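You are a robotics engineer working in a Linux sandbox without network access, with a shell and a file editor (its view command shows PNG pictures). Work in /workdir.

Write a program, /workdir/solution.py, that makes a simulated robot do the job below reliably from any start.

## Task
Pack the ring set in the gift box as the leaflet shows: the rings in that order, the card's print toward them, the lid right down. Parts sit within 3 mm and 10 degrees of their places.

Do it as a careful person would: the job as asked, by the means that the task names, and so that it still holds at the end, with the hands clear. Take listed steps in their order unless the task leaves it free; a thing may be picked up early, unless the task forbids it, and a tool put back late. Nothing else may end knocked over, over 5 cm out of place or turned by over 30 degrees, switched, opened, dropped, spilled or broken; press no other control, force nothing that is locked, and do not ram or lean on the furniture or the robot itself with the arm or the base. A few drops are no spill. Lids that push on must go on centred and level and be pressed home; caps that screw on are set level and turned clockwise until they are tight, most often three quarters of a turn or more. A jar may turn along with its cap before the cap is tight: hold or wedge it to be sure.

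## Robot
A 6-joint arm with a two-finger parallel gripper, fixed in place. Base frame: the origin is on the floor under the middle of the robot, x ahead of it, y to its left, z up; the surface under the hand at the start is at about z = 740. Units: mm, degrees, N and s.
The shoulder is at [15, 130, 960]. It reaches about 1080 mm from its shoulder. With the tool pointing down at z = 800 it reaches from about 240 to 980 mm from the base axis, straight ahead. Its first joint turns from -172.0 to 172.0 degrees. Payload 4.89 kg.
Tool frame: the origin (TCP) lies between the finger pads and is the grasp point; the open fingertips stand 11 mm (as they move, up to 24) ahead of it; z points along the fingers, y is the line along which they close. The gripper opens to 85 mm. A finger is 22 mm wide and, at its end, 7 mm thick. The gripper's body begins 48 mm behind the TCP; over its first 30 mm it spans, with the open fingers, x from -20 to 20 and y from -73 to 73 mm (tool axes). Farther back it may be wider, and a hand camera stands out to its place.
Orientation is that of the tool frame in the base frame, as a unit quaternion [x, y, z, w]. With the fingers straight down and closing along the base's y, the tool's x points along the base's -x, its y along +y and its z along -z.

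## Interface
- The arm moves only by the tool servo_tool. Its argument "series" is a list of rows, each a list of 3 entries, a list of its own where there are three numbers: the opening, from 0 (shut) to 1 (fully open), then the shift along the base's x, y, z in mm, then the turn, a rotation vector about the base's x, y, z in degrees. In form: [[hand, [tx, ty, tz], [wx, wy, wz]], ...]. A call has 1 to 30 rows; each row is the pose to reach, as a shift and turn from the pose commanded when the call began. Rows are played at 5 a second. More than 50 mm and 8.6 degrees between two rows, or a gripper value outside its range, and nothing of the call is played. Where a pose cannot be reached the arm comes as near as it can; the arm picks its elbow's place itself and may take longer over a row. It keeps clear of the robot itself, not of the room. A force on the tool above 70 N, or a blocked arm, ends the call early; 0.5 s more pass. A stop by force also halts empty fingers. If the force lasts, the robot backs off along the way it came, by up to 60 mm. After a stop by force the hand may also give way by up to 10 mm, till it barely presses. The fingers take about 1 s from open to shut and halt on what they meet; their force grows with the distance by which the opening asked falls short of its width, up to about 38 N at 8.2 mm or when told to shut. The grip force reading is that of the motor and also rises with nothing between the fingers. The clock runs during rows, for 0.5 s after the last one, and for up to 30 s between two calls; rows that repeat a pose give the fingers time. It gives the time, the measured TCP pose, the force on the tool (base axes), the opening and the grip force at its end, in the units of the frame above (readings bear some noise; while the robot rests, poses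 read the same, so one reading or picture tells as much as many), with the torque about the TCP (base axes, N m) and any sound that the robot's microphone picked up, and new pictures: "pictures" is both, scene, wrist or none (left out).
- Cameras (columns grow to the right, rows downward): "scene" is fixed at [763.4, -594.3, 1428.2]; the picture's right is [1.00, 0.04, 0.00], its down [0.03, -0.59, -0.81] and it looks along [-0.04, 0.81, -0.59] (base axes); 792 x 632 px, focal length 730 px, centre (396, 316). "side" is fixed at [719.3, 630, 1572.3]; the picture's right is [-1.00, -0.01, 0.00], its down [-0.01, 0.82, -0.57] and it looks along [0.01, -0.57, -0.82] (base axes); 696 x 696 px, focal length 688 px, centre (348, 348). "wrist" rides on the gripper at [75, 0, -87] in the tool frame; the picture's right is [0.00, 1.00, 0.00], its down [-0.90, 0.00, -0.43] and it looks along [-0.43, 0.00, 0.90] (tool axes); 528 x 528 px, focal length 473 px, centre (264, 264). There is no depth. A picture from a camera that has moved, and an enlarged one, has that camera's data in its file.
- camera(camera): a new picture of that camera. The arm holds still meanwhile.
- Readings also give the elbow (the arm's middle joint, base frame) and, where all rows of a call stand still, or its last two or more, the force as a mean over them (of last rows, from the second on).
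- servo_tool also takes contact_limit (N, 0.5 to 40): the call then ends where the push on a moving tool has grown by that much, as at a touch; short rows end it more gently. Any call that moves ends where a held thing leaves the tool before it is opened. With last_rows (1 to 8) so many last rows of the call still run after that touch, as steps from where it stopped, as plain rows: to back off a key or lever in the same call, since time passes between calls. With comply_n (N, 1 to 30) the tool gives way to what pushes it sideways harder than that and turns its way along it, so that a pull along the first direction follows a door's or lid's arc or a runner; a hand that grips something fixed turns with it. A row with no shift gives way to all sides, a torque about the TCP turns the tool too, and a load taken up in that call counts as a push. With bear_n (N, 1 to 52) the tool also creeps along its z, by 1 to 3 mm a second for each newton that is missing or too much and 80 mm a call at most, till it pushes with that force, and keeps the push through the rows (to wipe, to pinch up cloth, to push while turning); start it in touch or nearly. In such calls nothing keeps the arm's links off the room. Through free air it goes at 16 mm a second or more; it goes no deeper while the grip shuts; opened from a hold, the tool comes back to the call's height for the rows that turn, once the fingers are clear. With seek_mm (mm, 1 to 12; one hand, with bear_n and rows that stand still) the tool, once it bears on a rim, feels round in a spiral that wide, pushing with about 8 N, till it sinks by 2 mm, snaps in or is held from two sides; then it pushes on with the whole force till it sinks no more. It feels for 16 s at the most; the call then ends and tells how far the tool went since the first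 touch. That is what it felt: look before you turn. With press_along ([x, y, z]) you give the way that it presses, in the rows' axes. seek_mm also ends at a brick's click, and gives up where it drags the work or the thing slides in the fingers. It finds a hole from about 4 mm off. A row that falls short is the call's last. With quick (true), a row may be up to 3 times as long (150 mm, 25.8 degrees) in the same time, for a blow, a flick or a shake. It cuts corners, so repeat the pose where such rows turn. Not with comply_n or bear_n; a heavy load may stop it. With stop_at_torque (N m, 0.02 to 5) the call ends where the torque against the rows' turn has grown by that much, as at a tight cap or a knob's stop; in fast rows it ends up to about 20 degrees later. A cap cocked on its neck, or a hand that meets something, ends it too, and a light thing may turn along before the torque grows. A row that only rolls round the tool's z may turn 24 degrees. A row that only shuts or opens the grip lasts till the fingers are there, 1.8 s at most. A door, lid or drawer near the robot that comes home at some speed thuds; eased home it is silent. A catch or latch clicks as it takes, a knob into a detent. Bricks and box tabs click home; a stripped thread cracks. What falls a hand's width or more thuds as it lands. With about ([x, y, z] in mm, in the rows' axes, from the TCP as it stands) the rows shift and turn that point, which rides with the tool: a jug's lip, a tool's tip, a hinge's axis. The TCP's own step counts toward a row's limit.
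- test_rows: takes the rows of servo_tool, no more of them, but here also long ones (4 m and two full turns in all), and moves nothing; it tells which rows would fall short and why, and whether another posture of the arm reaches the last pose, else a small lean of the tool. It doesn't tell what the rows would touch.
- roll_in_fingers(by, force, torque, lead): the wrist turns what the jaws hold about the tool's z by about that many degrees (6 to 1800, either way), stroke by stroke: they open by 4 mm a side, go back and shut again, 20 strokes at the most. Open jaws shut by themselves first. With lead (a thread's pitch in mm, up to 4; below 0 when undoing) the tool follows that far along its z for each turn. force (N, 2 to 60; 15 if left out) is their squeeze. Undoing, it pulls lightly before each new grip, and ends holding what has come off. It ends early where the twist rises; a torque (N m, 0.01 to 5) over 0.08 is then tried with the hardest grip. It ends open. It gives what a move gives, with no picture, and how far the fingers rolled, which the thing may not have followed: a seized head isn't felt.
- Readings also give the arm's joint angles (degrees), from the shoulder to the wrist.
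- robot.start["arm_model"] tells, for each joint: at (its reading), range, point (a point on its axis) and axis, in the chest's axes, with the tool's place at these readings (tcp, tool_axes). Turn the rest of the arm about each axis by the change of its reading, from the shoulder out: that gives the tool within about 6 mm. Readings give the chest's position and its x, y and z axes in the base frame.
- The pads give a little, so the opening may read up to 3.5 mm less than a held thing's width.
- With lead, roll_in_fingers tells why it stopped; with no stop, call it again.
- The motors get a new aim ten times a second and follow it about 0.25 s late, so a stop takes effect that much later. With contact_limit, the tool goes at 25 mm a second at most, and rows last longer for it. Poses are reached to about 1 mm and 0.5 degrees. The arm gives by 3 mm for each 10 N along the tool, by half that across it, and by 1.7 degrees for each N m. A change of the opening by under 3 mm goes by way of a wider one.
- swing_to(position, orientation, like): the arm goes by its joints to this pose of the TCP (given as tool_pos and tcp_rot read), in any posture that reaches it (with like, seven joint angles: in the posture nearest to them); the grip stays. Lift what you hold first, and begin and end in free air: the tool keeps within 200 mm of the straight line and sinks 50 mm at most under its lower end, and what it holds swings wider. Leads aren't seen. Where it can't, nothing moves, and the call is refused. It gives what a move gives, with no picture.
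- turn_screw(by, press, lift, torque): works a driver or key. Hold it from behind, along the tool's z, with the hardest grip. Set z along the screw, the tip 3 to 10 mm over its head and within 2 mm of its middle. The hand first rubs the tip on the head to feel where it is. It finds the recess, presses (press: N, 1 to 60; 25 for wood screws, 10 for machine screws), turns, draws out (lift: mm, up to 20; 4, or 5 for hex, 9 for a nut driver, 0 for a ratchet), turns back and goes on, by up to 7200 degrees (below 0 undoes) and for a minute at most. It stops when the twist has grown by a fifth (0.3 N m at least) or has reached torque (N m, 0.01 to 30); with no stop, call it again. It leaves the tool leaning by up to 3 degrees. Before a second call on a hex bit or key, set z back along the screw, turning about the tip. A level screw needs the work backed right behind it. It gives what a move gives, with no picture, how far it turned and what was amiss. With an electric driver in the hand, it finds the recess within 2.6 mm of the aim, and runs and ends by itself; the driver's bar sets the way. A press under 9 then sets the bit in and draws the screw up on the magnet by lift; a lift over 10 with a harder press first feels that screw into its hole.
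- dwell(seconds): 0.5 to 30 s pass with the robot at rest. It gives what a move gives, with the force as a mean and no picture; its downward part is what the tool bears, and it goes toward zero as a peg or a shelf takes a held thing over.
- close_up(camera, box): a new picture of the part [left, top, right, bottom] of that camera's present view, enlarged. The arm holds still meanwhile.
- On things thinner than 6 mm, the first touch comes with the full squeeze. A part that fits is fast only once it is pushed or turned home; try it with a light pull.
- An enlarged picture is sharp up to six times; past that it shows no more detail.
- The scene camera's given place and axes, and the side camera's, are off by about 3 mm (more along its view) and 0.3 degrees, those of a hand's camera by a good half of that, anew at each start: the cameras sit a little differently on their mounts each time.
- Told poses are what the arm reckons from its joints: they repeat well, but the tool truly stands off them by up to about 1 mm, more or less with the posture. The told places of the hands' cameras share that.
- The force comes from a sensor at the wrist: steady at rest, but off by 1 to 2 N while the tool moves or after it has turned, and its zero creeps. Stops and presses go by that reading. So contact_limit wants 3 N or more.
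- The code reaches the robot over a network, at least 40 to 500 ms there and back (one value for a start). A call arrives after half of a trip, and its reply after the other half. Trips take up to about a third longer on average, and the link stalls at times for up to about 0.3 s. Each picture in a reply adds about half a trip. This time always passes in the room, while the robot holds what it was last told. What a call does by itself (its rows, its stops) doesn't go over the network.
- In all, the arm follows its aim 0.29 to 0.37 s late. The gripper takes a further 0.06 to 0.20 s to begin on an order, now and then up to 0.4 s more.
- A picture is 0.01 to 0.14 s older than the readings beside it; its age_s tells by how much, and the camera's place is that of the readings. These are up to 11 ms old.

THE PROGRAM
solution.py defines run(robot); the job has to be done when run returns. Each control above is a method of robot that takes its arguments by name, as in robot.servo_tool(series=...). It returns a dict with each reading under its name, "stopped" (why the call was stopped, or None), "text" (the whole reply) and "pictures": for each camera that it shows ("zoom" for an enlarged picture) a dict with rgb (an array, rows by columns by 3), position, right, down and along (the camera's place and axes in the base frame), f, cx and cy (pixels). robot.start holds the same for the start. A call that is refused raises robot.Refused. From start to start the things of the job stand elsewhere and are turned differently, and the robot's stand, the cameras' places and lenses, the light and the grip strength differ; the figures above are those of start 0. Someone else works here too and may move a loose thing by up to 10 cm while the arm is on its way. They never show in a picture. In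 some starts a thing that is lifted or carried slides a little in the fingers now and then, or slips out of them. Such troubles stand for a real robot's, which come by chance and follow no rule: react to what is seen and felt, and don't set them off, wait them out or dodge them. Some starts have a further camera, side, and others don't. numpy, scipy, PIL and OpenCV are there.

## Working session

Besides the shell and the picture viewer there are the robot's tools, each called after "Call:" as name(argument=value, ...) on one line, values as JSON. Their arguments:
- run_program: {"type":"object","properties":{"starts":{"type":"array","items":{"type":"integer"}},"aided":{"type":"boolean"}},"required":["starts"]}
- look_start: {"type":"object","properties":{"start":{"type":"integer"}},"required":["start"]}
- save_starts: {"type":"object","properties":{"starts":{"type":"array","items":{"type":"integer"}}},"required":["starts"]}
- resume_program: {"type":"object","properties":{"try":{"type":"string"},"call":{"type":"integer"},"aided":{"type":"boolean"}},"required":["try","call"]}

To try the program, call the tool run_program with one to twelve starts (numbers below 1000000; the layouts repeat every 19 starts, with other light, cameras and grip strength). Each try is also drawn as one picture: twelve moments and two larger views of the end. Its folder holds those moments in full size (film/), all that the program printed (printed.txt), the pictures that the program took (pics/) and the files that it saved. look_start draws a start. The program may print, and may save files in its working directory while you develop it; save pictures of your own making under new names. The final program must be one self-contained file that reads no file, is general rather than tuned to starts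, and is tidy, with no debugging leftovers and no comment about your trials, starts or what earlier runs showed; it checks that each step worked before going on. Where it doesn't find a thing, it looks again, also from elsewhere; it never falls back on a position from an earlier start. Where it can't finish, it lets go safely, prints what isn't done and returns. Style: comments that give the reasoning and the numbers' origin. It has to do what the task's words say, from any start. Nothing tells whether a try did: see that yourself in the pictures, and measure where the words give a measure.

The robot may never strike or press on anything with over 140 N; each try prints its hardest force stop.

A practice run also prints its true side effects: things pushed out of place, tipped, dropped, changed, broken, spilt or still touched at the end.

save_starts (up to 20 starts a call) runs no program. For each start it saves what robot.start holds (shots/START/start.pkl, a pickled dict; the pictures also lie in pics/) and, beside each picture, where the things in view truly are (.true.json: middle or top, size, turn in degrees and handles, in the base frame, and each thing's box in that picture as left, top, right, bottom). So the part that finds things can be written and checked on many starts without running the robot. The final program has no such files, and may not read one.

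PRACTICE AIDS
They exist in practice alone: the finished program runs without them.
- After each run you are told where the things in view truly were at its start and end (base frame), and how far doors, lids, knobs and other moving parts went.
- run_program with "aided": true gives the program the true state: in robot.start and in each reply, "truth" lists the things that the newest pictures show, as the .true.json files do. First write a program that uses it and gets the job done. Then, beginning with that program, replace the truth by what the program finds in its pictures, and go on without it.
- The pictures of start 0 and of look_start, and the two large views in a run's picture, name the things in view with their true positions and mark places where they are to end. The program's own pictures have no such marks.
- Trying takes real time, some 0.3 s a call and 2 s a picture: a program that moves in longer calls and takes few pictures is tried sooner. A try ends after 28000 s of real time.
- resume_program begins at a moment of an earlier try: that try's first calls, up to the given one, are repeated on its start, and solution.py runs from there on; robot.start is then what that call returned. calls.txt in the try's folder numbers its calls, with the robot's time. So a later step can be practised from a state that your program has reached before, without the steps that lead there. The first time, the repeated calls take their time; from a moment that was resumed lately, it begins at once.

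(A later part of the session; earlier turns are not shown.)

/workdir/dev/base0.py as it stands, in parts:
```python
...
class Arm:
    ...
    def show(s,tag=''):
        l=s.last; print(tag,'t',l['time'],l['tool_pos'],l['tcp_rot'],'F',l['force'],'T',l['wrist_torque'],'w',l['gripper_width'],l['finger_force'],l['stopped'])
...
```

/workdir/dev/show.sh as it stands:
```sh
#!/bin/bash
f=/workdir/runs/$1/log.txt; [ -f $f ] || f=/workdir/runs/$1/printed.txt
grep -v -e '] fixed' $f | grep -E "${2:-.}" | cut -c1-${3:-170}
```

Call:
run_program(starts=[72,73,58,59,63,64,65,69,71,74,75,76], aided=true)

```text
start 72: the program ran to its end; ended at 1215 s after 1101 calls; force stops 0; side effects: none; picture: runs/027_start72/film.png
truly, at the start (base frame, mm): ring pad middle [626.0, 249.0, 763.0], turned 153.0 degrees; green stone ring middle [596.0, 87.0, 766.0], turned -87.0 degrees; orange stone ring middle [449.0, 204.0, 754.0], turned 179.0 degrees; purple stone ring middle [553.0, -18.0, 744.0], turned -180.0 degrees; teal stone ring middle [486.0, 128.0, 766.0], turned -9.0 degrees; care card middle [750.0, -98.0, 771.0], turned -45.0 degrees; clear lid middle [807.0, -29.0, 770.0], turned 80.0 degrees; pink stone ring middle [556.0, 96.0, 772.0], turned -45.0 degrees; ring packing board middle [697.0, 47.0, 754.0], turned -45.0 degrees; blue gift box middle [725.0, 75.0, 760.0], turned -45.0 degrees; ring set leaflet middle [890.0, 221.0, 873.0], turned -43.0 degrees
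truly, at the end (base frame, mm): ring pad middle [725.0, 75.0, 767.0], turned -45.0 degrees; green stone ring middle [694.0, 97.0, 781.0], turned -45.0 degrees; orange stone ring middle [711.0, 79.0, 781.0], turned 136.0 degrees; purple stone ring middle [730.0, 61.0, 781.0], turned 136.0 degrees; teal stone ring middle [486.0, 128.0, 766.0], turned -9.0 degrees; care card middle [750.0, -98.0, 771.0], turned -45.0 degrees; clear lid middle [807.0, -29.0, 770.0], turned 80.0 degrees; blue gift box middle [726.0, 75.0, 760.0], turned -45.0 degrees; ring packing board middle [697.0, 47.0, 754.0], turned -45.0 degrees; ring set leaflet middle [890.0, 221.0, 873.0], turned -43.0 degrees; pink stone ring middle [556.0, 96.0, 772.0], turned -45.0 degrees
Trace DROP pad row 5 of 20
Trying again: injected drop.
Trying again: the fingers can get no hold of the pad.
Trying again: stopped in row 18: the held thing left the tool.
Traceback (most recent call last):
  File "solution.py", line 1911, in run
    try: _run(_Proxy(robot))
         ~~~~^^^^^^^^^^^^^^^
  File "solution.py", line 1855, in run
    packer.run()
    ~~~~~~~~~~^^
  File "solution.py", line 1847, in run
    self.pack(name)
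    ~~~~~~~~~^^^^^^
  File "solution.py", line 1939, in _p
    try: _pack(self,name)
         ~~~~~^^^^^^^^^^^
  File "solution.py", line 1824, in pack
    self.take_stock()
    ~~~~~~~~~~~~~~~^^
  File "solution.py", line 1804, in take_stock
    bench.locate(name, self.hint(name))
    ~~~~~~~~~~~~^^^^^^^^^^^^^^^^^^^^^^^
  File "solution.py", line 1310, in locate
    self.survey(round_, enlarged=name in STONE_COLOURS)
    ~~~~~~~~~~~^^^^^^^^^^^^^^^^^^^^^^^^^^^^^^^^^^^^^^^^
  File "solution.py", line 1171, in survey
    self.overview.append(self.arm.view("wrist", middle, .6 * view.depth(middle)))
                         ~~~~~~~~~~~~~^^^^^^^^^^^^^^^^^^^^^^^^^^^^^^^^^^^^^^^^^^
  File "solution.py", line 1024, in view
    reply = self.robot.close_up(camera=camera, box=box)
  File "solution.py", line 1900, in f
    if _S['calls']>CAP: raise KeyError('cap')
                        ^^^^^^^^^^^^^^^^^^^^^
KeyError: 'cap'

start 73: the program ran to its end; ended at 1789 s after 1037 calls; force stops 0; side effects: none; picture: runs/027_start73/film.png
truly, at the start (base frame, mm): ring pad middle [499.0, 249.0, 758.0], turned 15.0 degrees; green stone ring middle [633.0, 40.0, 754.0], turned 165.0 degrees; orange stone ring middle [534.0, 189.0, 744.0], turned 122.0 degrees; purple stone ring middle [704.0, 77.0, 766.0], turned 149.0 degrees; teal stone ring middle [568.0, 141.0, 744.0], turned -62.0 degrees; care card middle [821.0, -28.0, 771.0], turned -45.0 degrees; clear lid middle [863.0, 40.0, 770.0], turned -148.0 degrees; pink stone ring middle [626.0, 167.0, 772.0], turned -45.0 degrees
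truly, at the end (base frame, mm): ring pad middle [796.0, 145.0, 767.0], turned -45.0 degrees; green stone ring middle [764.0, 167.0, 781.0], turned 135.0 degrees; orange stone ring middle [783.0, 149.0, 781.0], turned -45.0 degrees; purple stone ring middle [801.0, 131.0, 781.0], turned 136.0 degrees; teal stone ring middle [819.0, 114.0, 781.0], turned -44.0 degrees; care card middle [821.0, -28.0, 785.0], turned 69.0 degrees; clear lid middle [796.0, 145.0, 786.0], turned 136.0 degrees; blue gift box middle [796.0, 146.0, 760.0], turned -45.0 degrees; ring packing board middle [768.0, 117.0, 754.0], turned -45.0 degrees; pink stone ring middle [627.0, 167.0, 772.0], turned -45.0 degrees; ring set leaflet middle [958.0, 330.0, 873.0], turned -31.0 degrees
Trace DROP pad row 8 of 17
Trying again: injected drop.
Trying again: the fingers can get no hold of the pad.
Trace DROP card row 6 of 12
Trying again: injected drop.
Trying again: the card is no longer where it was.
Trying again: the card does not go in.
Trying again: the card is no longer where it was.
Trace card stuck the card could not be put in its place
Trace DROP lid row 16 of 20
Trying again: injected drop.
The lid is in its place.

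start 58: the program ran to its end; ended at 1418 s after 1101 calls; force stops 0; side effects: set card is still touched; picture: runs/027_start58/film.png
truly, at the start (base frame, mm): ring pad middle [660.0, 0.0, 760.0], turned -40.0 degrees; green stone ring middle [586.0, 29.0, 744.0], turned -166.0 degrees; orange stone ring middle [550.0, 140.0, 766.0], turned 122.0 degrees; purple stone ring middle [592.0, 68.0, 754.0], turned -98.0 degrees; teal stone ring middle [546.0, 273.0, 744.0], turned 65.0 degrees; care card middle [786.0, -63.0, 771.0], turned -45.0 degrees; clear lid middle [913.0, 57.0, 769.0], turned -89.0 degrees; pink stone ring middle [591.0, 132.0, 772.0], turned -45.0 degrees; blue gift box middle [761.0, 110.0, 760.0], turned -45.0 degrees; ring packing board middle [733.0, 82.0, 754.0], turned -45.0 degrees
truly, at the end (base frame, mm): ring pad middle [761.0, 109.0, 767.0], turned -45.0 degrees; green stone ring middle [729.0, 131.0, 781.0], turned 135.0 degrees; orange stone ring middle [747.0, 113.0, 781.0], turned 135.0 degrees; purple stone ring middle [765.0, 95.0, 781.0], turned -45.0 degrees; teal stone ring middle [783.0, 77.0, 781.0], turned -46.0 degrees; care card middle [788.0, -63.0, 784.0], turned -44.0 degrees; clear lid middle [913.0, 58.0, 769.0], turned -89.0 degrees; ring packing board middle [733.0, 82.0, 754.0], turned -45.0 degrees; blue gift box middle [761.0, 110.0, 760.0], turned -45.0 degrees; pink stone ring middle [591.0, 131.0, 772.0], turned -45.0 degrees; ring set leaflet middle [934.0, 324.0, 873.0], turned -36.0 degrees
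Trace DROP card row 2 of 13
Trying again: injected drop.
Trying again: the card does not go in.
Trying again: the card does not go in.
Trying again: the card does not go in.
Trying again: the card does not go in.
Trying again: the card does not go in.
Trying again: the card does not go in.
Trying again: the card does not go in.
Trying again: the card is not in the fingers.

start 59: the program ran to its end; ended at 344 s after 134 calls; force stops 0; side effects: none; picture: runs/027_start59/film.png
truly, at the start (base frame, mm): ring pad middle [765.0, 256.0, 763.0], turned 145.0 degrees; green stone ring middle [690.0, 30.0, 744.0], turned 62.0 degrees; orange stone ring middle [656.0, 116.0, 744.0], turned 81.0 degrees; purple stone ring middle [700.0, 5.0, 744.0], turned -25.0 degrees; teal stone ring middle [677.0, 59.0, 754.0], turned -99.0 degrees; care card middle [927.0, -63.0, 771.0], turned -45.0 degrees; clear lid middle [1037.0, -31.0, 770.0], turned 59.0 degrees; pink stone ring middle [733.0, 132.0, 772.0], turned -45.0 degrees
truly, at the end (base frame, mm): ring pad middle [804.0, 213.0, 763.0], turned -166.0 degrees; green stone ring middle [690.0, 30.0, 744.0], turned 62.0 degrees; orange stone ring middle [656.0, 116.0, 744.0], turned 81.0 degrees; purple stone ring middle [700.0, 5.0, 744.0], turned -25.0 degrees; teal stone ring middle [677.0, 59.0, 754.0], turned -99.0 degrees; care card middle [927.0, -63.0, 771.0], turned -45.0 degrees; clear lid middle [1037.0, -31.0, 770.0], turned 59.0 degrees; blue gift box middle [902.0, 110.0, 760.0], turned -45.0 degrees; ring packing board middle [874.0, 82.0, 754.0], turned -45.0 degrees; pink stone ring middle [733.0, 132.0, 772.0], turned -45.0 degrees; ring set leaflet middle [1081.0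, 238.0, 873.0], turned -44.0 degrees
Trace DROP pad row 10 of 20
Trying again: injected drop.
Trying again: the fingers can get no hold of the pad.
Trying again: the fingers can get no hold of the pad.
Giving up: the fingers can get no hold of the pad. Not packed: pad, green ring, orange ring, purple ring, teal ring, card, lid.

start 63: the program ran to its end; ended at 2082 s after 757 calls; force stops 0; side effects: none; picture: runs/027_start63/film.png
truly, at the start (base frame, mm): ring pad middle [741.0, 18.0, 763.0], turned 33.0 degrees; green stone ring middle [664.0, 193.0, 766.0], turned 0.0 degrees; orange stone ring middle [592.0, 230.0, 751.0], turned 26.0 degrees; purple stone ring middle [711.0, 134.0, 766.0], turned 53.0 degrees; teal stone ring middle [576.0, 134.0, 744.0], turned -49.0 degrees; care card middle [856.0, -63.0, 771.0], turned -45.0 degrees; clear lid middle [970.0, 78.0, 768.0], turned 54.0 degrees; pink stone ring middle [662.0, 132.0, 772.0], turned -45.0 degrees
truly, at the end (base frame, mm): ring pad middle [831.0, 110.0, 767.0], turned -45.0 degrees; green stone ring middle [799.0, 131.0, 781.0], turned -45.0 degrees; orange stone ring middle [817.0, 113.0, 781.0], turned 135.0 degrees; purple stone ring middle [835.0, 95.0, 781.0], turned 135.0 degrees; teal stone ring middle [853.0, 78.0, 781.0], turned -45.0 degrees; care card middle [862.0, 18.0, 752.0], turned -43.0 degrees; clear lid middle [832.0, 110.0, 786.0], turned 135.0 degrees; blue gift box middle [832.0, 110.0, 760.0], turned -45.0 degrees; ring packing board middle [803.0, 82.0, 754.0], turned -45.0 degrees; pink stone ring middle [662.0, 132.0, 772.0], turned -45.0 degrees; ring set leaflet middle [1045.0, 277.0, 873.0], turned -51.0 degrees
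Trace DROP pad row 15 of 19
Trying again: injected drop.
Trace DROP card row 5 of 12
Trying again: injected drop.
Trying again: the card is not in the fingers.
Trace DROP lid row 18 of 20
Trying again: injected drop.
Trace DROP lid row 6 of 8
Trying again: the card is not in the fingers.
Trace card stuck the card is not to be seen
The lid is in its place.

start 64: the program ran to its end; ended at 1250 s after 577 calls; force stops 0; side effects: none; picture: runs/027_start64/film.png
truly, at the start (base frame, mm): ring pad middle [795.0, -30.0, 763.0], turned 136.0 degrees; green stone ring middle [606.0, 22.0, 754.0], turned -95.0 degrees; orange stone ring middle [527.0, 164.0, 744.0], turned -39.0 degrees; purple stone ring middle [630.0, -12.0, 744.0], turned -49.0 degrees; teal stone ring middle [521.0, 98.0, 754.0], turned -116.0 degrees; care card middle [856.0, -134.0, 771.0], turned -45.0 degrees; clear lid middle [945.0, -28.0, 770.0], turned 137.0 degrees; pink stone ring middle [662.0, 61.0, 772.0], turned -45.0 degrees; ring packing board middle [803.0, 11.0, 754.0], turned -45.0 degrees; blue gift box middle [832.0, 40.0, 760.0], turned -45.0 degrees
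truly, at the end (base frame, mm): ring pad middle [832.0, 41.0, 767.0], turned -44.0 degrees; green stone ring middle [799.0, 62.0, 781.0], turned -44.0 degrees; orange stone ring middle [817.0, 45.0, 781.0], turned -44.0 degrees; purple stone ring middle [836.0, 27.0, 781.0], turned -44.0 degrees; teal stone ring middle [854.0, 9.0, 781.0], turned -44.0 degrees; care card middle [853.0, -27.0, 765.0], turned -44.0 degrees; clear lid middle [831.0, 42.0, 792.0], turned 136.0 degrees; blue gift box middle [832.0, 40.0, 760.0], turned -44.0 degrees; ring packing board middle [803.0, 11.0, 754.0], turned -45.0 degrees; ring set leaflet middle [991.0, 195.0, 873.0], turned -46.0 degrees; pink stone ring middle [662.0, 61.0, 772.0], turned -45.0 degrees
Trace DROP pad row 19 of 20
Trying again: injected drop.
Trace DROP card row 6 of 12
Trying again: injected drop.
Trying again: the fingers can get no hold of the card.
Trying again: the fingers can get no hold of the card.
Trace DROP lid row 15 of 16
Trace card stuck injected drop
Trace DROP lid row 11 of 13
Trying again: injected drop.
Trying again: the fingers can get no hold of the lid.
Trying again: the fingers can get no hold of the lid.
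Giving up: the fingers can get no hold of the lid. Not packed: lid.

start 65: the program ran to its end; ended at 1623 s after 685 calls; force stops 0; side effects: none; picture: runs/027_start65/film.png
truly, at the start (base frame, mm): ring pad middle [585.0, 210.0, 763.0], turned -125.0 degrees; green stone ring middle [474.0, -3.0, 744.0], turned 163.0 degrees; orange stone ring middle [420.0, 99.0, 744.0], turned -147.0 degrees; purple stone ring middle [600.0, 107.0, 766.0], turned 8.0 degrees; teal stone ring middle [472.0, 165.0, 766.0], turned 28.0 degrees; care card middle [750.0, -98.0, 771.0], turned -45.0 degrees; clear lid middle [832.0, -5.0, 770.0], turned -172.0 degrees; pink stone ring middle [556.0, 96.0, 772.0], turned -45.0 degrees; ring packing board middle [697.0, 47.0, 754.0], turned -45.0 degrees; blue gift box middle [725.0, 75.0, 760.0], turned -45.0 degrees
truly, at the end (base frame, mm): ring pad middle [726.0, 75.0, 767.0], turned -45.0 degrees; green stone ring middle [694.0, 98.0, 781.0], turned 135.0 degrees; orange stone ring middle [712.0, 79.0, 781.0], turned 135.0 degrees; purple stone ring middle [729.0, 62.0, 781.0], turned -45.0 degrees; teal stone ring middle [748.0, 44.0, 781.0], turned -45.0 degrees; care card middle [737.0, 86.0, 783.0], turned -45.0 degrees; clear lid middle [725.0, 75.0, 786.0], turned -45.0 degrees; blue gift box middle [725.0, 75.0, 760.0], turned -45.0 degrees; ring packing board middle [697.0, 47.0, 754.0], turned -45.0 degrees; pink stone ring middle [556.0, 96.0, 772.0], turned -45.0 degrees; ring set leaflet middle [949.0, 256.0, 873.0], turned -45.0 degrees
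Trace DROP card row 2 of 12
Trying again: injected drop.
Trace DROP lid row 4 of 14
Trying again: injected drop.
Trace DROP lid row 6 of 20
Trying again: injected drop.
Trying again: the lid does not go in.
The lid is in its place.

start 69: the program ran to its end; ended at 1279 s after 631 calls; force stops 0; side effects: none; picture: runs/027_start69/film.png
truly, at the start (base frame, mm): ring pad middle [586.0, 265.0, 763.0], turned 78.0 degrees; green stone ring middle [641.0, 130.0, 766.0], turned -12.0 degrees; orange stone ring middle [437.0, 170.0, 754.0], turned 164.0 degrees; purple stone ring middle [510.0, -23.0, 744.0], turned -77.0 degrees; teal stone ring middle [510.0, 49.0, 744.0], turned -174.0 degrees; care card middle [750.0, -98.0, 771.0], turned -45.0 degrees; clear lid middle [903.0, 12.0, 767.0], turned -11.0 degrees
truly, at the end (base frame, mm): ring pad middle [727.0, 76.0, 767.0], turned -44.0 degrees; green stone ring middle [694.0, 98.0, 781.0], turned -45.0 degrees; orange stone ring middle [713.0, 79.0, 781.0], turned 135.0 degrees; purple stone ring middle [731.0, 61.0, 781.0], turned -45.0 degrees; teal stone ring middle [749.0, 44.0, 781.0], turned 135.0 degrees; care card middle [738.0, 87.0, 783.0], turned -44.0 degrees; clear lid middle [727.0, 76.0, 786.0], turned -44.0 degrees; blue gift box middle [726.0, 75.0, 760.0], turned -45.0 degrees; ring packing board middle [697.0, 47.0, 754.0], turned -45.0 degrees; pink stone ring middle [556.0, 96.0, 772.0], turned -45.0 degrees; ring set leaflet middle [901.0, 284.0, 873.0], turned -46.0 degrees
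Trace DROP pad row 12 of 20
Trying again: injected drop.
Trace DROP card row 6 of 12
Trying again: injected drop.
Trying again: stopped in row 9: the held thing left the tool.
Trace DROP lid row 5 of 14
Trying again: injected drop.
The lid is in its place.

start 71: the program ran to its end; ended at 778 s after 411 calls; force stops 0; side effects: none; picture: runs/027_start71/film.png
truly, at the start (base frame, mm): ring pad middle [665.0, 208.0, 763.0], turned -171.0 degrees; green stone ring middle [610.0, -70.0, 754.0], turned 81.0 degrees; orange stone ring middle [532.0, 38.0, 744.0], turned 121.0 degrees; purple stone ring middle [657.0, -161.0, 744.0], turned 150.0 degrees; teal stone ring middle [673.0, 102.0, 766.0], turned -172.0 degrees; care card middle [821.0, -169.0, 771.0], turned -45.0 degrees; clear lid middle [983.0, -159.0, 769.0], turned -152.0 degrees; pink stone ring middle [626.0, 25.0, 772.0], turned -45.0 degrees; ring packing board middle [768.0, -24.0, 754.0], turned -45.0 degrees; blue gift box middle [796.0, 4.0, 760.0], turned -45.0 degrees
truly, at the end (base frame, mm): ring pad middle [708.0, 136.0, 765.0], turned -124.0 degrees; green stone ring middle [610.0, -70.0, 754.0], turned 81.0 degrees; orange stone ring middle [532.0, 38.0, 744.0], turned 121.0 degrees; purple stone ring middle [657.0, -161.0, 744.0], turned 150.0 degrees; teal stone ring middle [677.0, 86.0, 756.0], turned -167.0 degrees; care card middle [821.0, -169.0, 771.0], turned -45.0 degrees; clear lid middle [983.0, -159.0, 769.0], turned -152.0 degrees; blue gift box middle [796.0, 4.0, 760.0], turned -45.0 degrees; ring packing board middle [768.0, -24.0, 754.0], turned -45.0 degrees; pink stone ring middle [626.0, 25.0, 772.0], turned -45.0 degrees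; ring set leaflet middle [983.0, 168.0, 873.0], turned -42.0 degrees
Trace DROP pad row 9 of 20
Trying again: injected drop.
Trying again: the fingers can get no hold of the pad.
Trying again: the fingers can get no hold of the pad.
Giving up: the fingers can get no hold of the pad. Not packed: pad, green ring, orange ring, purple ring, teal ring, card, lid.

start 74: the program ran to its end; ended at 2505 s after 914 calls; force stops 0; side effects: none; picture: runs/027_start74/film.png
truly, at the start (base frame, mm): ring pad middle [623.0, 271.0, 763.0], turned -132.0 degrees; green stone ring middle [642.0, 140.0, 766.0], turned 49.0 degrees; orange stone ring middle [447.0, 111.0, 744.0], turned 79.0 degrees; purple stone ring middle [546.0, 48.0, 744.0], turned 24.0 degrees; teal stone ring middle [509.0, 256.0, 744.0], turned 117.0 degrees; care card middle [786.0, -63.0, 771.0], turned -45.0 degrees; clear lid middle [863.0, 33.0, 770.0], turned -108.0 degrees; pink stone ring middle [591.0, 132.0, 772.0], turned -45.0 degrees; ring packing board middle [733.0, 82.0, 754.0], turned -45.0 degrees; blue gift box middle [761.0, 110.0, 760.0], turned -45.0 degrees; ring set leaflet middle [906.0, 256.0, 873.0], turned -46.0 degrees
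truly, at the end (base frame, mm): ring pad middle [761.0, 110.0, 767.0], turned -45.0 degrees; green stone ring middle [730.0, 132.0, 781.0], turned 134.0 degrees; orange stone ring middle [748.0, 114.0, 781.0], turned 134.0 degrees; purple stone ring middle [765.0, 96.0, 781.0], turned -45.0 degrees; teal stone ring middle [784.0, 78.0, 781.0], turned 134.0 degrees; care card middle [792.0, 13.0, 752.0], turned -45.0 degrees; clear lid middle [836.0, 61.0, 782.0], turned -90.0 degrees; blue gift box middle [761.0, 110.0, 760.0], turned -45.0 degrees; ring set leaflet middle [906.0, 256.0, 873.0], turned -46.0 degrees; ring packing board middle [733.0, 82.0, 754.0], turned -45.0 degrees; pink stone ring middle [591.0, 132.0, 772.0], turned -45.0 degrees
Trace DROP pad row 15 of 20
Trying again: injected drop.
Trace DROP card row 5 of 12
Trying again: injected drop.
Trying again: the card is not in the fingers.
Trying again: the card is not in the fingers.
Trying again: the card is no longer where it was.
Trying again: the card is no longer where it was.
Trying again: the card is not in the fingers.
Trying again: the card is no longer where it was.
Trying again: the card is not in the fingers.
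Trying again: the fingers can get no hold of the card.
Trying again: the fingers can get no hold of the card.
Trace card stuck the fingers can get no hold of the card
Trace DROP lid row 6 of 15
Trying again: injected drop.
Trying again: the fingers can get no hold of the lid.
Trying again: the fingers can get no hold of the lid.
Giving up: the fingers can get no hold of the lid. Not packed: lid.

start 75: the program ran to its end; ended at 1617 s after 1101 calls; force stops 0; side effects: set card is still touched; picture: runs/027_start75/film.png
truly, at the start (base frame, mm): ring pad middle [576.0, 166.0, 759.0], turned -114.0 degrees; green stone ring middle [684.0, -71.0, 766.0], turned 104.0 degrees; orange stone ring middle [520.0, 74.0, 766.0], turned 127.0 degrees; purple stone ring middle [615.0, -123.0, 754.0], turned -6.0 degrees; teal stone ring middle [559.0, 59.0, 766.0], turned 139.0 degrees; care card middle [786.0, -204.0, 771.0], turned -45.0 degrees; clear lid middle [965.0, -156.0, 769.0], turned -157.0 degrees; pink stone ring middle [591.0, -10.0, 772.0], turned -45.0 degrees; ring packing board middle [733.0, -59.0, 754.0], turned -45.0 degrees; blue gift box middle [761.0, -31.0, 760.0], turned -45.0 degrees
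truly, at the end (base frame, mm): ring pad middle [762.0, -31.0, 767.0], turned -45.0 degrees; green stone ring middle [731.0, -9.0, 781.0], turned 136.0 degrees; orange stone ring middle [749.0, -27.0, 781.0], turned 136.0 degrees; purple stone ring middle [766.0, -45.0, 781.0], turned -45.0 degrees; teal stone ring middle [785.0, -63.0, 781.0], turned 135.0 degrees; care card middle [784.0, -204.0, 784.0], turned -45.0 degrees; clear lid middle [966.0, -156.0, 769.0], turned -156.0 degrees; ring packing board middle [733.0, -59.0, 754.0], turned -45.0 degrees; blue gift box middle [762.0, -31.0, 760.0], turned -45.0 degrees; pink stone ring middle [591.0, -10.0, 772.0], turned -45.0 degrees; ring set leaflet middle [946.0, 169.0, 873.0], turned -36.0 degrees
Trying again: the card is not in the fingers.
Trace DROP card row 6 of 13
Trying again: injected drop.
Trying again: the card does not go in.
Trying again: the card does not go in.
Trying again: the pad is no longer where it was.
Trying again: the card does not go in.
Trying again: the pad is no longer where it was.
Trying again: the pad is no longer where it was.
Trying again: the card is not in the fingers.
Trying again: the card is not in the fingers.

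start 76: the program ran to its end; ended at 2036 s after 976 calls; force stops 0; side effects: none; picture: runs/027_start76/film.png
truly, at the start (base frame, mm): ring pad middle [663.0, 325.0, 763.0], turned -81.0 degrees; green stone ring middle [673.0, 59.0, 753.0], turned -134.0 degrees; orange stone ring middle [587.0, 220.0, 750.0], turned -40.0 degrees; purple stone ring middle [720.0, 178.0, 766.0], turned -86.0 degrees; teal stone ring middle [610.0, 149.0, 744.0], turned -40.0 degrees; care card middle [856.0, 8.0, 771.0], turned -45.0 degrees; clear lid middle [1015.0, -16.0, 768.0], turned 11.0 degrees; pink stone ring middle [662.0, 202.0, 772.0], turned -45.0 degrees
truly, at the end (base frame, mm): ring pad middle [832.0, 181.0, 767.0], turned -45.0 degrees; green stone ring middle [800.0, 202.0, 781.0], turned 134.0 degrees; orange stone ring middle [818.0, 185.0, 781.0], turned -45.0 degrees; purple stone ring middle [836.0, 166.0, 781.0], turned -45.0 degrees; teal stone ring middle [854.0, 149.0, 781.0], turned -45.0 degrees; care card middle [844.0, 193.0, 783.0], turned -45.0 degrees; clear lid middle [877.0, 139.0, 793.0], turned 89.0 degrees; blue gift box middle [831.0, 181.0, 760.0], turned -45.0 degrees; ring packing board middle [803.0, 153.0, 754.0], turned -45.0 degrees; ring set leaflet middle [988.0, 403.0, 873.0], turned -45.0 degrees; pink stone ring middle [662.0, 202.0, 772.0], turned -45.0 degrees
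Trace DROP pad row 2 of 14
Trying again: injected drop.
Trying again: stopped in row 9: the held thing left the tool.
Trying again: the pad is no longer where it was.
Trace DROP card row 8 of 12
Trying again: injected drop.
Trying again: the card does not go in.
Trace DROP lid row 5 of 20
Trying again: injected drop.
Trace DROP lid row 13 of 20
Trying again: injected drop.
Trying again: the fingers can get no hold of the lid.
Trying again: the fingers can get no hold of the lid.
Giving up: the fingers can get no hold of the lid. Not packed: lid.
```

```bash
cd /workdir/dev; for s in 59 71 72 73; do echo == $s; ./show.sh 027_start$s | sed -n '/DROP pad/,$p' | grep -v -e 'stock' -e settled -e 'plan pad 90$' | sed 's/ w 8.*//' | uniq | head -13 | cut -c1-135; done
```

```text
== 59
Trace DROP pad row 10 of 20
Trying again: injected drop.
[101 268s] expect pad #18 0.52/2 at [903.3 111.  766.1] yaw -43.7 tilt 3.7 TRUE [804.0, 213.0, 763.0] -166.0 0 d [ 0.7   0.38 -0.88 -1.
[101 268s] measure pad #19 0.00/2 at [913.9 118.1 771. ] yaw 135.1 tilt 111.7 TRUE [804.0, 213.0, 763.0] -166.0 0
[101 268s] tumbled pad #20 0.74/2 at [904.6 108.3 764.3] yaw 135.0 tilt 6.6 TRUE [804.0, 213.0, 763.0] -166.0 0
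[105 278s] expect pad #21 0.74/2 at [904.6 108.3 764.3] yaw 135.0 tilt 173.8 TRUE [804.0, 213.0, 763.0] -166.0 0 d [-0.01  0.01  0.01 -
[105 278s] home pad [   3.57   -0.62   -2.77   -0.03 -179.74    9.57]
[105 278s] plan pad 140
Trying again: the fingers can get no hold of the pad.
[115 301s] expect pad #22 0.74/2 at [904.5 108.2 764.1] yaw 135.0 tilt 173.8 TRUE [804.0, 213.0, 763.0] -166.0 0 d [-0.03 -0.13  0.19  
[115 301s] home pad [   3.6    -0.76   -2.97   -0.03 -179.73    9.64]
[115 301s] plan pad 140
Trying again: the fingers can get no hold of the pad.
== 71
Trace DROP pad row 9 of 20
Trying again: injected drop.
[90 200s] expect pad #11 0.43/2 at [796.5   2.8 765.6] yaw -45.8 tilt 2.2 TRUE [708.0, 136.0, 765.0] -124.0 4 d [ 0.95 -0.31 -0.93  1. 
[90 200s] measure pad #12 0.42/2 at [790.9  37.3 795.3] yaw 133.4 tilt 72.1 TRUE [708.0, 136.0, 765.0] -124.0 4
[90 200s] tumbled pad #13 0.64/2 at [819.6  13.7 795.2] yaw 134.4 tilt 64.6 TRUE [708.0, 136.0, 765.0] -124.0 4
[92 208s] expect pad #14 0.34/3 at [796.1   3.3 765.4] yaw -46.3 tilt 3.4 TRUE [708.0, 136.0, 765.0] -124.0 4 d [ 0.31 -0.21 -1.17  1.3
[92 208s] measure pad #15 0.49/3 at [804.   16.1 778.4] yaw 135.0 tilt 81.8 TRUE [708.0, 136.0, 765.0] -124.0 4
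[92 208s] tumbled pad #16 0.00/3 at [799.2   2.1 764.2] yaw -45.0 tilt 162.3 TRUE [708.0, 136.0, 765.0] -124.0 4
[94 218s] expect pad #17 0.21/4 at [795.8   3.4 765.7] yaw -46.0 tilt 2.5 TRUE [708.0, 136.0, 765.0] -124.0 4 d [ 0.03 -0.38 -0.85 -0.9
[94 218s] measure pad #18 0.44/4 at [804.3  16.2 777. ] yaw 135.1 tilt 83.6 TRUE [708.0, 136.0, 765.0] -124.0 4
[94 218s] tumbled pad #19 0.65/4 at [796.4   4.7 760.6] yaw -45.0 tilt 1.1 TRUE [708.0, 136.0, 765.0] -124.0 4
[98 234s] expect teal #20 0.11/2 at [672.2 101.8 765.4] yaw -171.0 tilt 1.4 TRUE [677.0, 86.0, 756.0] -167.0 84 d [ 0.57 -0.79 -0.4   1
[98 234s] measure teal #21 0.54/2 at [681.5  77.6 764.4] yaw -30.6 tilt 145.8 TRUE [677.0, 86.0, 756.0] -167.0 84
== 72
Trace DROP pad row 5 of 20
Trying again: injected drop.
[195 283s] expect pad #14 0.47/2 at [724.3  74.7 766. ] yaw -44.0 tilt 2.6 TRUE [633.0, 240.0, 763.0] 142.0 0 d [-0.87 -0.43 -1.01  0.7
[195 283s] measure pad #15 0.26/2 at [704.1 215.1 776.1] yaw 146.0 tilt 81.5 TRUE [633.0, 240.0, 763.0] 142.0 0
[195 283s] tumbled pad #16 0.54/2 at [714.7 211.2 794.5] yaw 69.0 tilt 51.8 TRUE [633.0, 240.0, 763.0] 142.0 0
[198 290s] expect pad #17 0.56/3 at [724.3  75.1 765.2] yaw -44.9 tilt 0.7 TRUE [633.0, 240.0, 763.0] 142.0 0 d [-1.15 -0.09 -1.87 -0.5
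[198 290s] measure pad #18 0.20/3 at [704.  213.5 777.2] yaw 146.2 tilt 80.2 TRUE [633.0, 240.0, 763.0] 142.0 0
[198 290s] tumbled pad #19 0.74/3 at [722.4  76.5 764.6] yaw 135.1 tilt 174.4 TRUE [633.0, 240.0, 763.0] 142.0 0
[287 360s] measure pink #20 0.00/2 none
[293 368s] expect pad #21 0.71/2 at [723.1  77.2 763.8] yaw 135.0 tilt 170.2 TRUE [633.0, 240.0, 763.0] 142.0 0 d [ 0.03  1.09  0.67  4
[293 368s] home pad [  -3.53    1.15   -3.42    0.13 -178.51   22.1 ]
[293 368s] plan pad 140
Trying again: the fingers can get no hold of the pad.
== 73
Trace DROP pad row 8 of 17
Trying again: injected drop.
[111 224s] expect pad #11 0.47/2 at [797.3 144.5 766. ] yaw -44.1 tilt 2.9 TRUE [662.0, 195.0, 772.0] -21.0 13 d [ 1.18  0.69 -0.91 -1.
[111 224s] measure pad #12 0.42/2 at [828.1 166.6 774.9] yaw 135.0 tilt 68.0 TRUE [662.0, 195.0, 772.0] -21.0 13
[111 224s] tumbled pad #13 0.75/2 at [798.2 142.  763.8] yaw 135.0 tilt 6.3 TRUE [662.0, 195.0, 772.0] -21.0 13
[115 234s] expect pad #14 0.75/2 at [798.1 141.9 763.9] yaw 135.0 tilt 174.3 TRUE [662.0, 195.0, 772.0] -21.0 13 d [ 0.09 -0.19 -0.06 -
[115 234s] home pad [  3.62  -0.63  -3.03  -0.06 179.74  -8.47]
[115 234s] plan pad 140
Trying again: the fingers can get no hold of the pad.
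[125 253s] expect pad #15 0.73/2 at [798.  142.1 763.5] yaw 135.0 tilt 174.4 TRUE [662.0, 195.0, 772.0] -21.0 13 d [ 0.16  0.17  0.35  
[129 261s] expect orange #16 0.93/2 at [534.  187.9 743.4] yaw -57.5 tilt 80.8 TRUE [534.0, 189.0, 744.0] 122.0 81 d [-0.04 -0.5  -0.09
[133 269s] expect pad #17 0.32/2 at [797.8 142.1 763.2] yaw 135.9 tilt 176.2 TRUE [662.0, 195.0, 772.0] -21.0 13 d [ 0.17 -0.12  0.34 -
[133 269s] measure pad #18 0.00/2 at [814.  164.3 770.3] yaw 135.0 tilt 120.5 TRUE [662.0, 195.0, 772.0] -21.0 13
```

```bash
cd /workdir/dev; cat > sh2.sh <<'E'
#!/bin/bash
# run, start regex, lines : only accepted-looking ratings and actions
./show.sh $1 . 250 | sed -n "/$2/,\$p" | grep -v -e 'stock' -e settled -e 'plan [a-z]* \(90\|140\)$' -e NOTE -e '] home' -e '] target' | grep -v -E '(expect|measure|tumbled) [a-z]+ #[0-9]+ 0\.[0-5]' | sed -E 's/ F \[.*//; s/ +/ /g; s/\.0([],])/\1/g; s/ [0-9]+s\]/]/; s/ d \[.*//' | uniq | head -${3:-20}
E
chmod +x sh2.sh; for s in 58 75 73; do echo == $s; ./sh2.sh 027_start$s 'DROP card' 22; done
```

```text
== 58
Trace DROP card row 2 of 13
Trying again: injected drop.
[343] tumbled card #47 0.92/2 at [793.8 -54.1 762.8] yaw 135.0 tilt 131.9 TRUE [795, -54, 763] -45.0 132
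[347] expect card #48 0.97/2 at [794.1 -54.3 762.7] yaw -45.1 tilt 132.8 TRUE [795, -54, 763] -45.0 132
[347] plan card 37 w 60.0 spare 7 cost 8 slants 2 45 goal [786.16 -63.2 764.38]
[350] last card #49 0.99/1 at [793.8 -54.1 762.6] yaw -45.1 tilt 132.8 TRUE [795, -54, 763] -45.0 132
[353] gripped card w 60.1 13.2
[357] held card #50 0.97/1 at [786.8 -64.2 779.6] yaw 45.1 tilt 87.5 TRUE [787, -63, 780] 45.0 87
[364] lowered card [-0.12 0.41 0.77 -0.08 0.35 -0.25] w 60.1 13.5
[372] expect card #51 0.92/2 at [786. -62.3 765.3] yaw 44.8 tilt 90.9 TRUE [787, -62, 765] 45.0 90
[372] plan card 58 w 60.0 spare 7 cost 8 slants 46 45 goal [786.16 -63.2 770.83]
[377] last card #52 0.84/1 at [785.4 -62.2 764.9] yaw 44.8 tilt 90.9 TRUE [787, -62, 765] 45.0 90
[380] gripped card w 60.1 13.3
[387] held card #54 0.84/3 at [786.3 -63.6 789.4] yaw -44.4 tilt 1.3 TRUE [787, -64, 790] -44.0 1
[390] lowered card [ 0.14 -0.36 9.58 0.24 -0.32 -0.05] w 60.1 13.9
[396] held card #56 0.68/3 at [785.2 -62.4 789.5] yaw -45.5 tilt 0.2 TRUE [786, -63, 790] -45.0 1
[399] lowered card [ 0.16 -0.36 9.3 -0.16 -0.01 0.03] w 60.1 13.6
[405] held card #58 0.72/3 at [785.8 -63.1 789.6] yaw -43.7 tilt 1.3 TRUE [787, -63, 791] -44.0 1
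[412] lowered card [-0.32 -0.11 9.13 0.08 0.47 -0.22] w 60.1 13.6
[418] held card #60 0.90/3 at [785.7 -62.7 790. ] yaw -45.0 tilt 0.1 TRUE [787, -63, 791] -45.0 1
[421] lowered card [ 0.04 -0.14 9.5 0.01 0.21 -0.05] w 60.1 13.6
[427] held card #62 0.88/3 at [786.6 -63.3 790.2] yaw -45.1 tilt 0.8 TRUE [788, -63, 791] -45.0 1
== 75
Trace DROP card row 6 of 13
Trying again: injected drop.
[344] tumbled card #56 0.66/2 at [773.3 -8.5 819.5] yaw -45.2 tilt 26.2 TRUE [785, -104, 765] -45.0 39
[347] tumbled card #59 0.65/3 at [819.9 11.7 746.3] yaw 134.9 tilt 113.9 TRUE [785, -104, 765] -45.0 39
[356] tumbled card #66 0.74/3 at [ 784.1 -103.3 765.4] yaw 135.4 tilt 142.3 TRUE [785, -104, 765] -45.0 39
[361] expect card #67 0.94/2 at [ 784.7 -103.2 765.2] yaw -44.9 tilt 39.2 TRUE [785, -104, 765] -45.0 39
[361] plan card 60 w 1.1 spare 7 cost 7 slants 40 10 goal [771.16 -19.06 783.86]
[364] last card #68 0.85/1 at [ 785. -103. 765.] yaw -44.9 tilt 39.2 TRUE [785, -104, 765] -45.0 39
[367] gripped card w 0.7 27.0
[373] held card #70 0.63/3 at [771.3 -18.4 802.8] yaw -44.7 tilt 0.8 TRUE [772, -20, 805] -44.0 1
[376] lowered card [ 0.25 0.04 8.42 -0.04 -0.16 0.04] w 0.7 27.3
[382] held card #72 0.79/2 at [771. -19.3 810.3] yaw -45.9 tilt 1.2 TRUE [772, -20, 806] -44.0 0
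[385] lowered card [ 0.06 -0.43 14.33 0.25 0.1 -0.07] w 0.7 27.3
[391] held card #74 0.75/2 at [770.7 -19.3 803.4] yaw -44.9 tilt 0.3 TRUE [772, -20, 800] -43.0 1
[398] lowered card [-0.1 0.24 13.78 0.24 -0.1 -0.09] w 0.7 27.3
[404] held card #76 0.81/2 at [771.6 -18.9 804.4] yaw -43.7 tilt 0.2 TRUE [772, -20, 801] -43.0 1
[411] lowered card [-0.38 0.54 13.5 0.07 -0.18 0.02] w 0.7 27.0
[417] held card #78 0.53/3 at [771.7 -19.3 804.6] yaw -44.9 tilt 0.4 TRUE [773, -20, 801] -44.0 1
[424] lowered card [-0.15 -0.33 13.57 0.13 0.17 -0.18] w 0.7 27.6
[430] held card #80 0.80/2 at [771.4 -18.9 804.7] yaw -44.7 tilt 0.4 TRUE [772, -20, 801] -44.0 1
[433] lowered card [ 0.04 0.16 13.76 -0.13 -0.21 0. ] w 0.7 27.6
[439] held card #82 0.54/3 at [771.5 -18.8 804.7] yaw -44.4 tilt 0.1 TRUE [772, -20, 801] -44.0 1
== 73
Trace DROP card row 6 of 12
Trying again: injected drop.
[420] expect pink #73 0.84/2 at [626.2 166.2 771.5] yaw -45.2 tilt 0.4 TRUE [627, 167, 772] -45.0 0
[424] tumbled card #76 0.75/2 at [782.7 -25.7 762.5] yaw 134.9 tilt 145.5 TRUE [817, 81, 766] 46.0 27
[436] tumbled card #84 0.71/2 at [820.2 245.8 842.7] yaw 80.8 tilt 77.8 TRUE [817, 81, 766] 46.0 27
[438] tumbled card #86 0.82/3 at [816.9 80.1 766.3] yaw 46.2 tilt 152.6 TRUE [817, 81, 766] 46.0 27
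[438] plan card 95 w 1.1 spare 9 cost 42 slants 51 45 goal [821.13 -28.29 784.92]
[442] last card #87 0.89/1 at [816.8 80.1 766.2] yaw 46.2 tilt 152.6 TRUE [817, 81, 766] 46.0 27
[445] gripped card w 1.2 22.3
[452] held card #89 0.67/2 at [824.3 -30.7 802.4] yaw -58.2 tilt 88.5 TRUE [822, -27, 805] -54.0 90
[459] lowered card [ 0.21 0.89 7.5 -0.04 -0.46 0.17] w 1.2 22.8
[465] held card #91 0.69/2 at [821.7 -30. 802.2] yaw -73.5 tilt 88.8 TRUE [818, -25, 806] 126.0 88
[472] lowered card [ 0.04 0.46 6.37 -0.23 0.03 -0.33] w 1.2 22.6
[478] held card #93 0.62/2 at [820.6 -27.2 804.5] yaw 121.0 tilt 91.9 TRUE [818, -24, 808] 120.0 87
[483] lowered card [ 0.28 0.25 7.12 -0.15 -0.47 -0.12] w 1.2 22.4
[489] held card #95 0.65/2 at [820.5 -28.6 803.2] yaw -158.8 tilt 90.2 TRUE [818, -25, 806] 128.0 89
[496] lowered card [ 0.43 -0.14 6.91 -0.07 -0.1 -0.11] w 1.2 22.0
[502] held card #97 0.68/2 at [819.9 -27.6 799.8] yaw 1.5 tilt 89.8 TRUE [818, -25, 807] 107.0 89
[509] lowered card [-0.34 0.06 -2.63 0.01 -0.11 0.15] w 0.8 22.4
[517] expect card #98 0.64/2 at [821.1 -26.4 781.6] yaw 16.4 tilt 89.9 TRUE [819, -25, 785] 45.0 90
[517] tumbled card #100 0.91/2 at [818.9 -25.9 784.6] yaw 21.5 tilt 90.2 TRUE [819, -25, 785] 45.0 90
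[517] plan card 56 w 32.0 spare 7 cost 8 slants 45 45 goal [821.13 -28.29 764.47]
```

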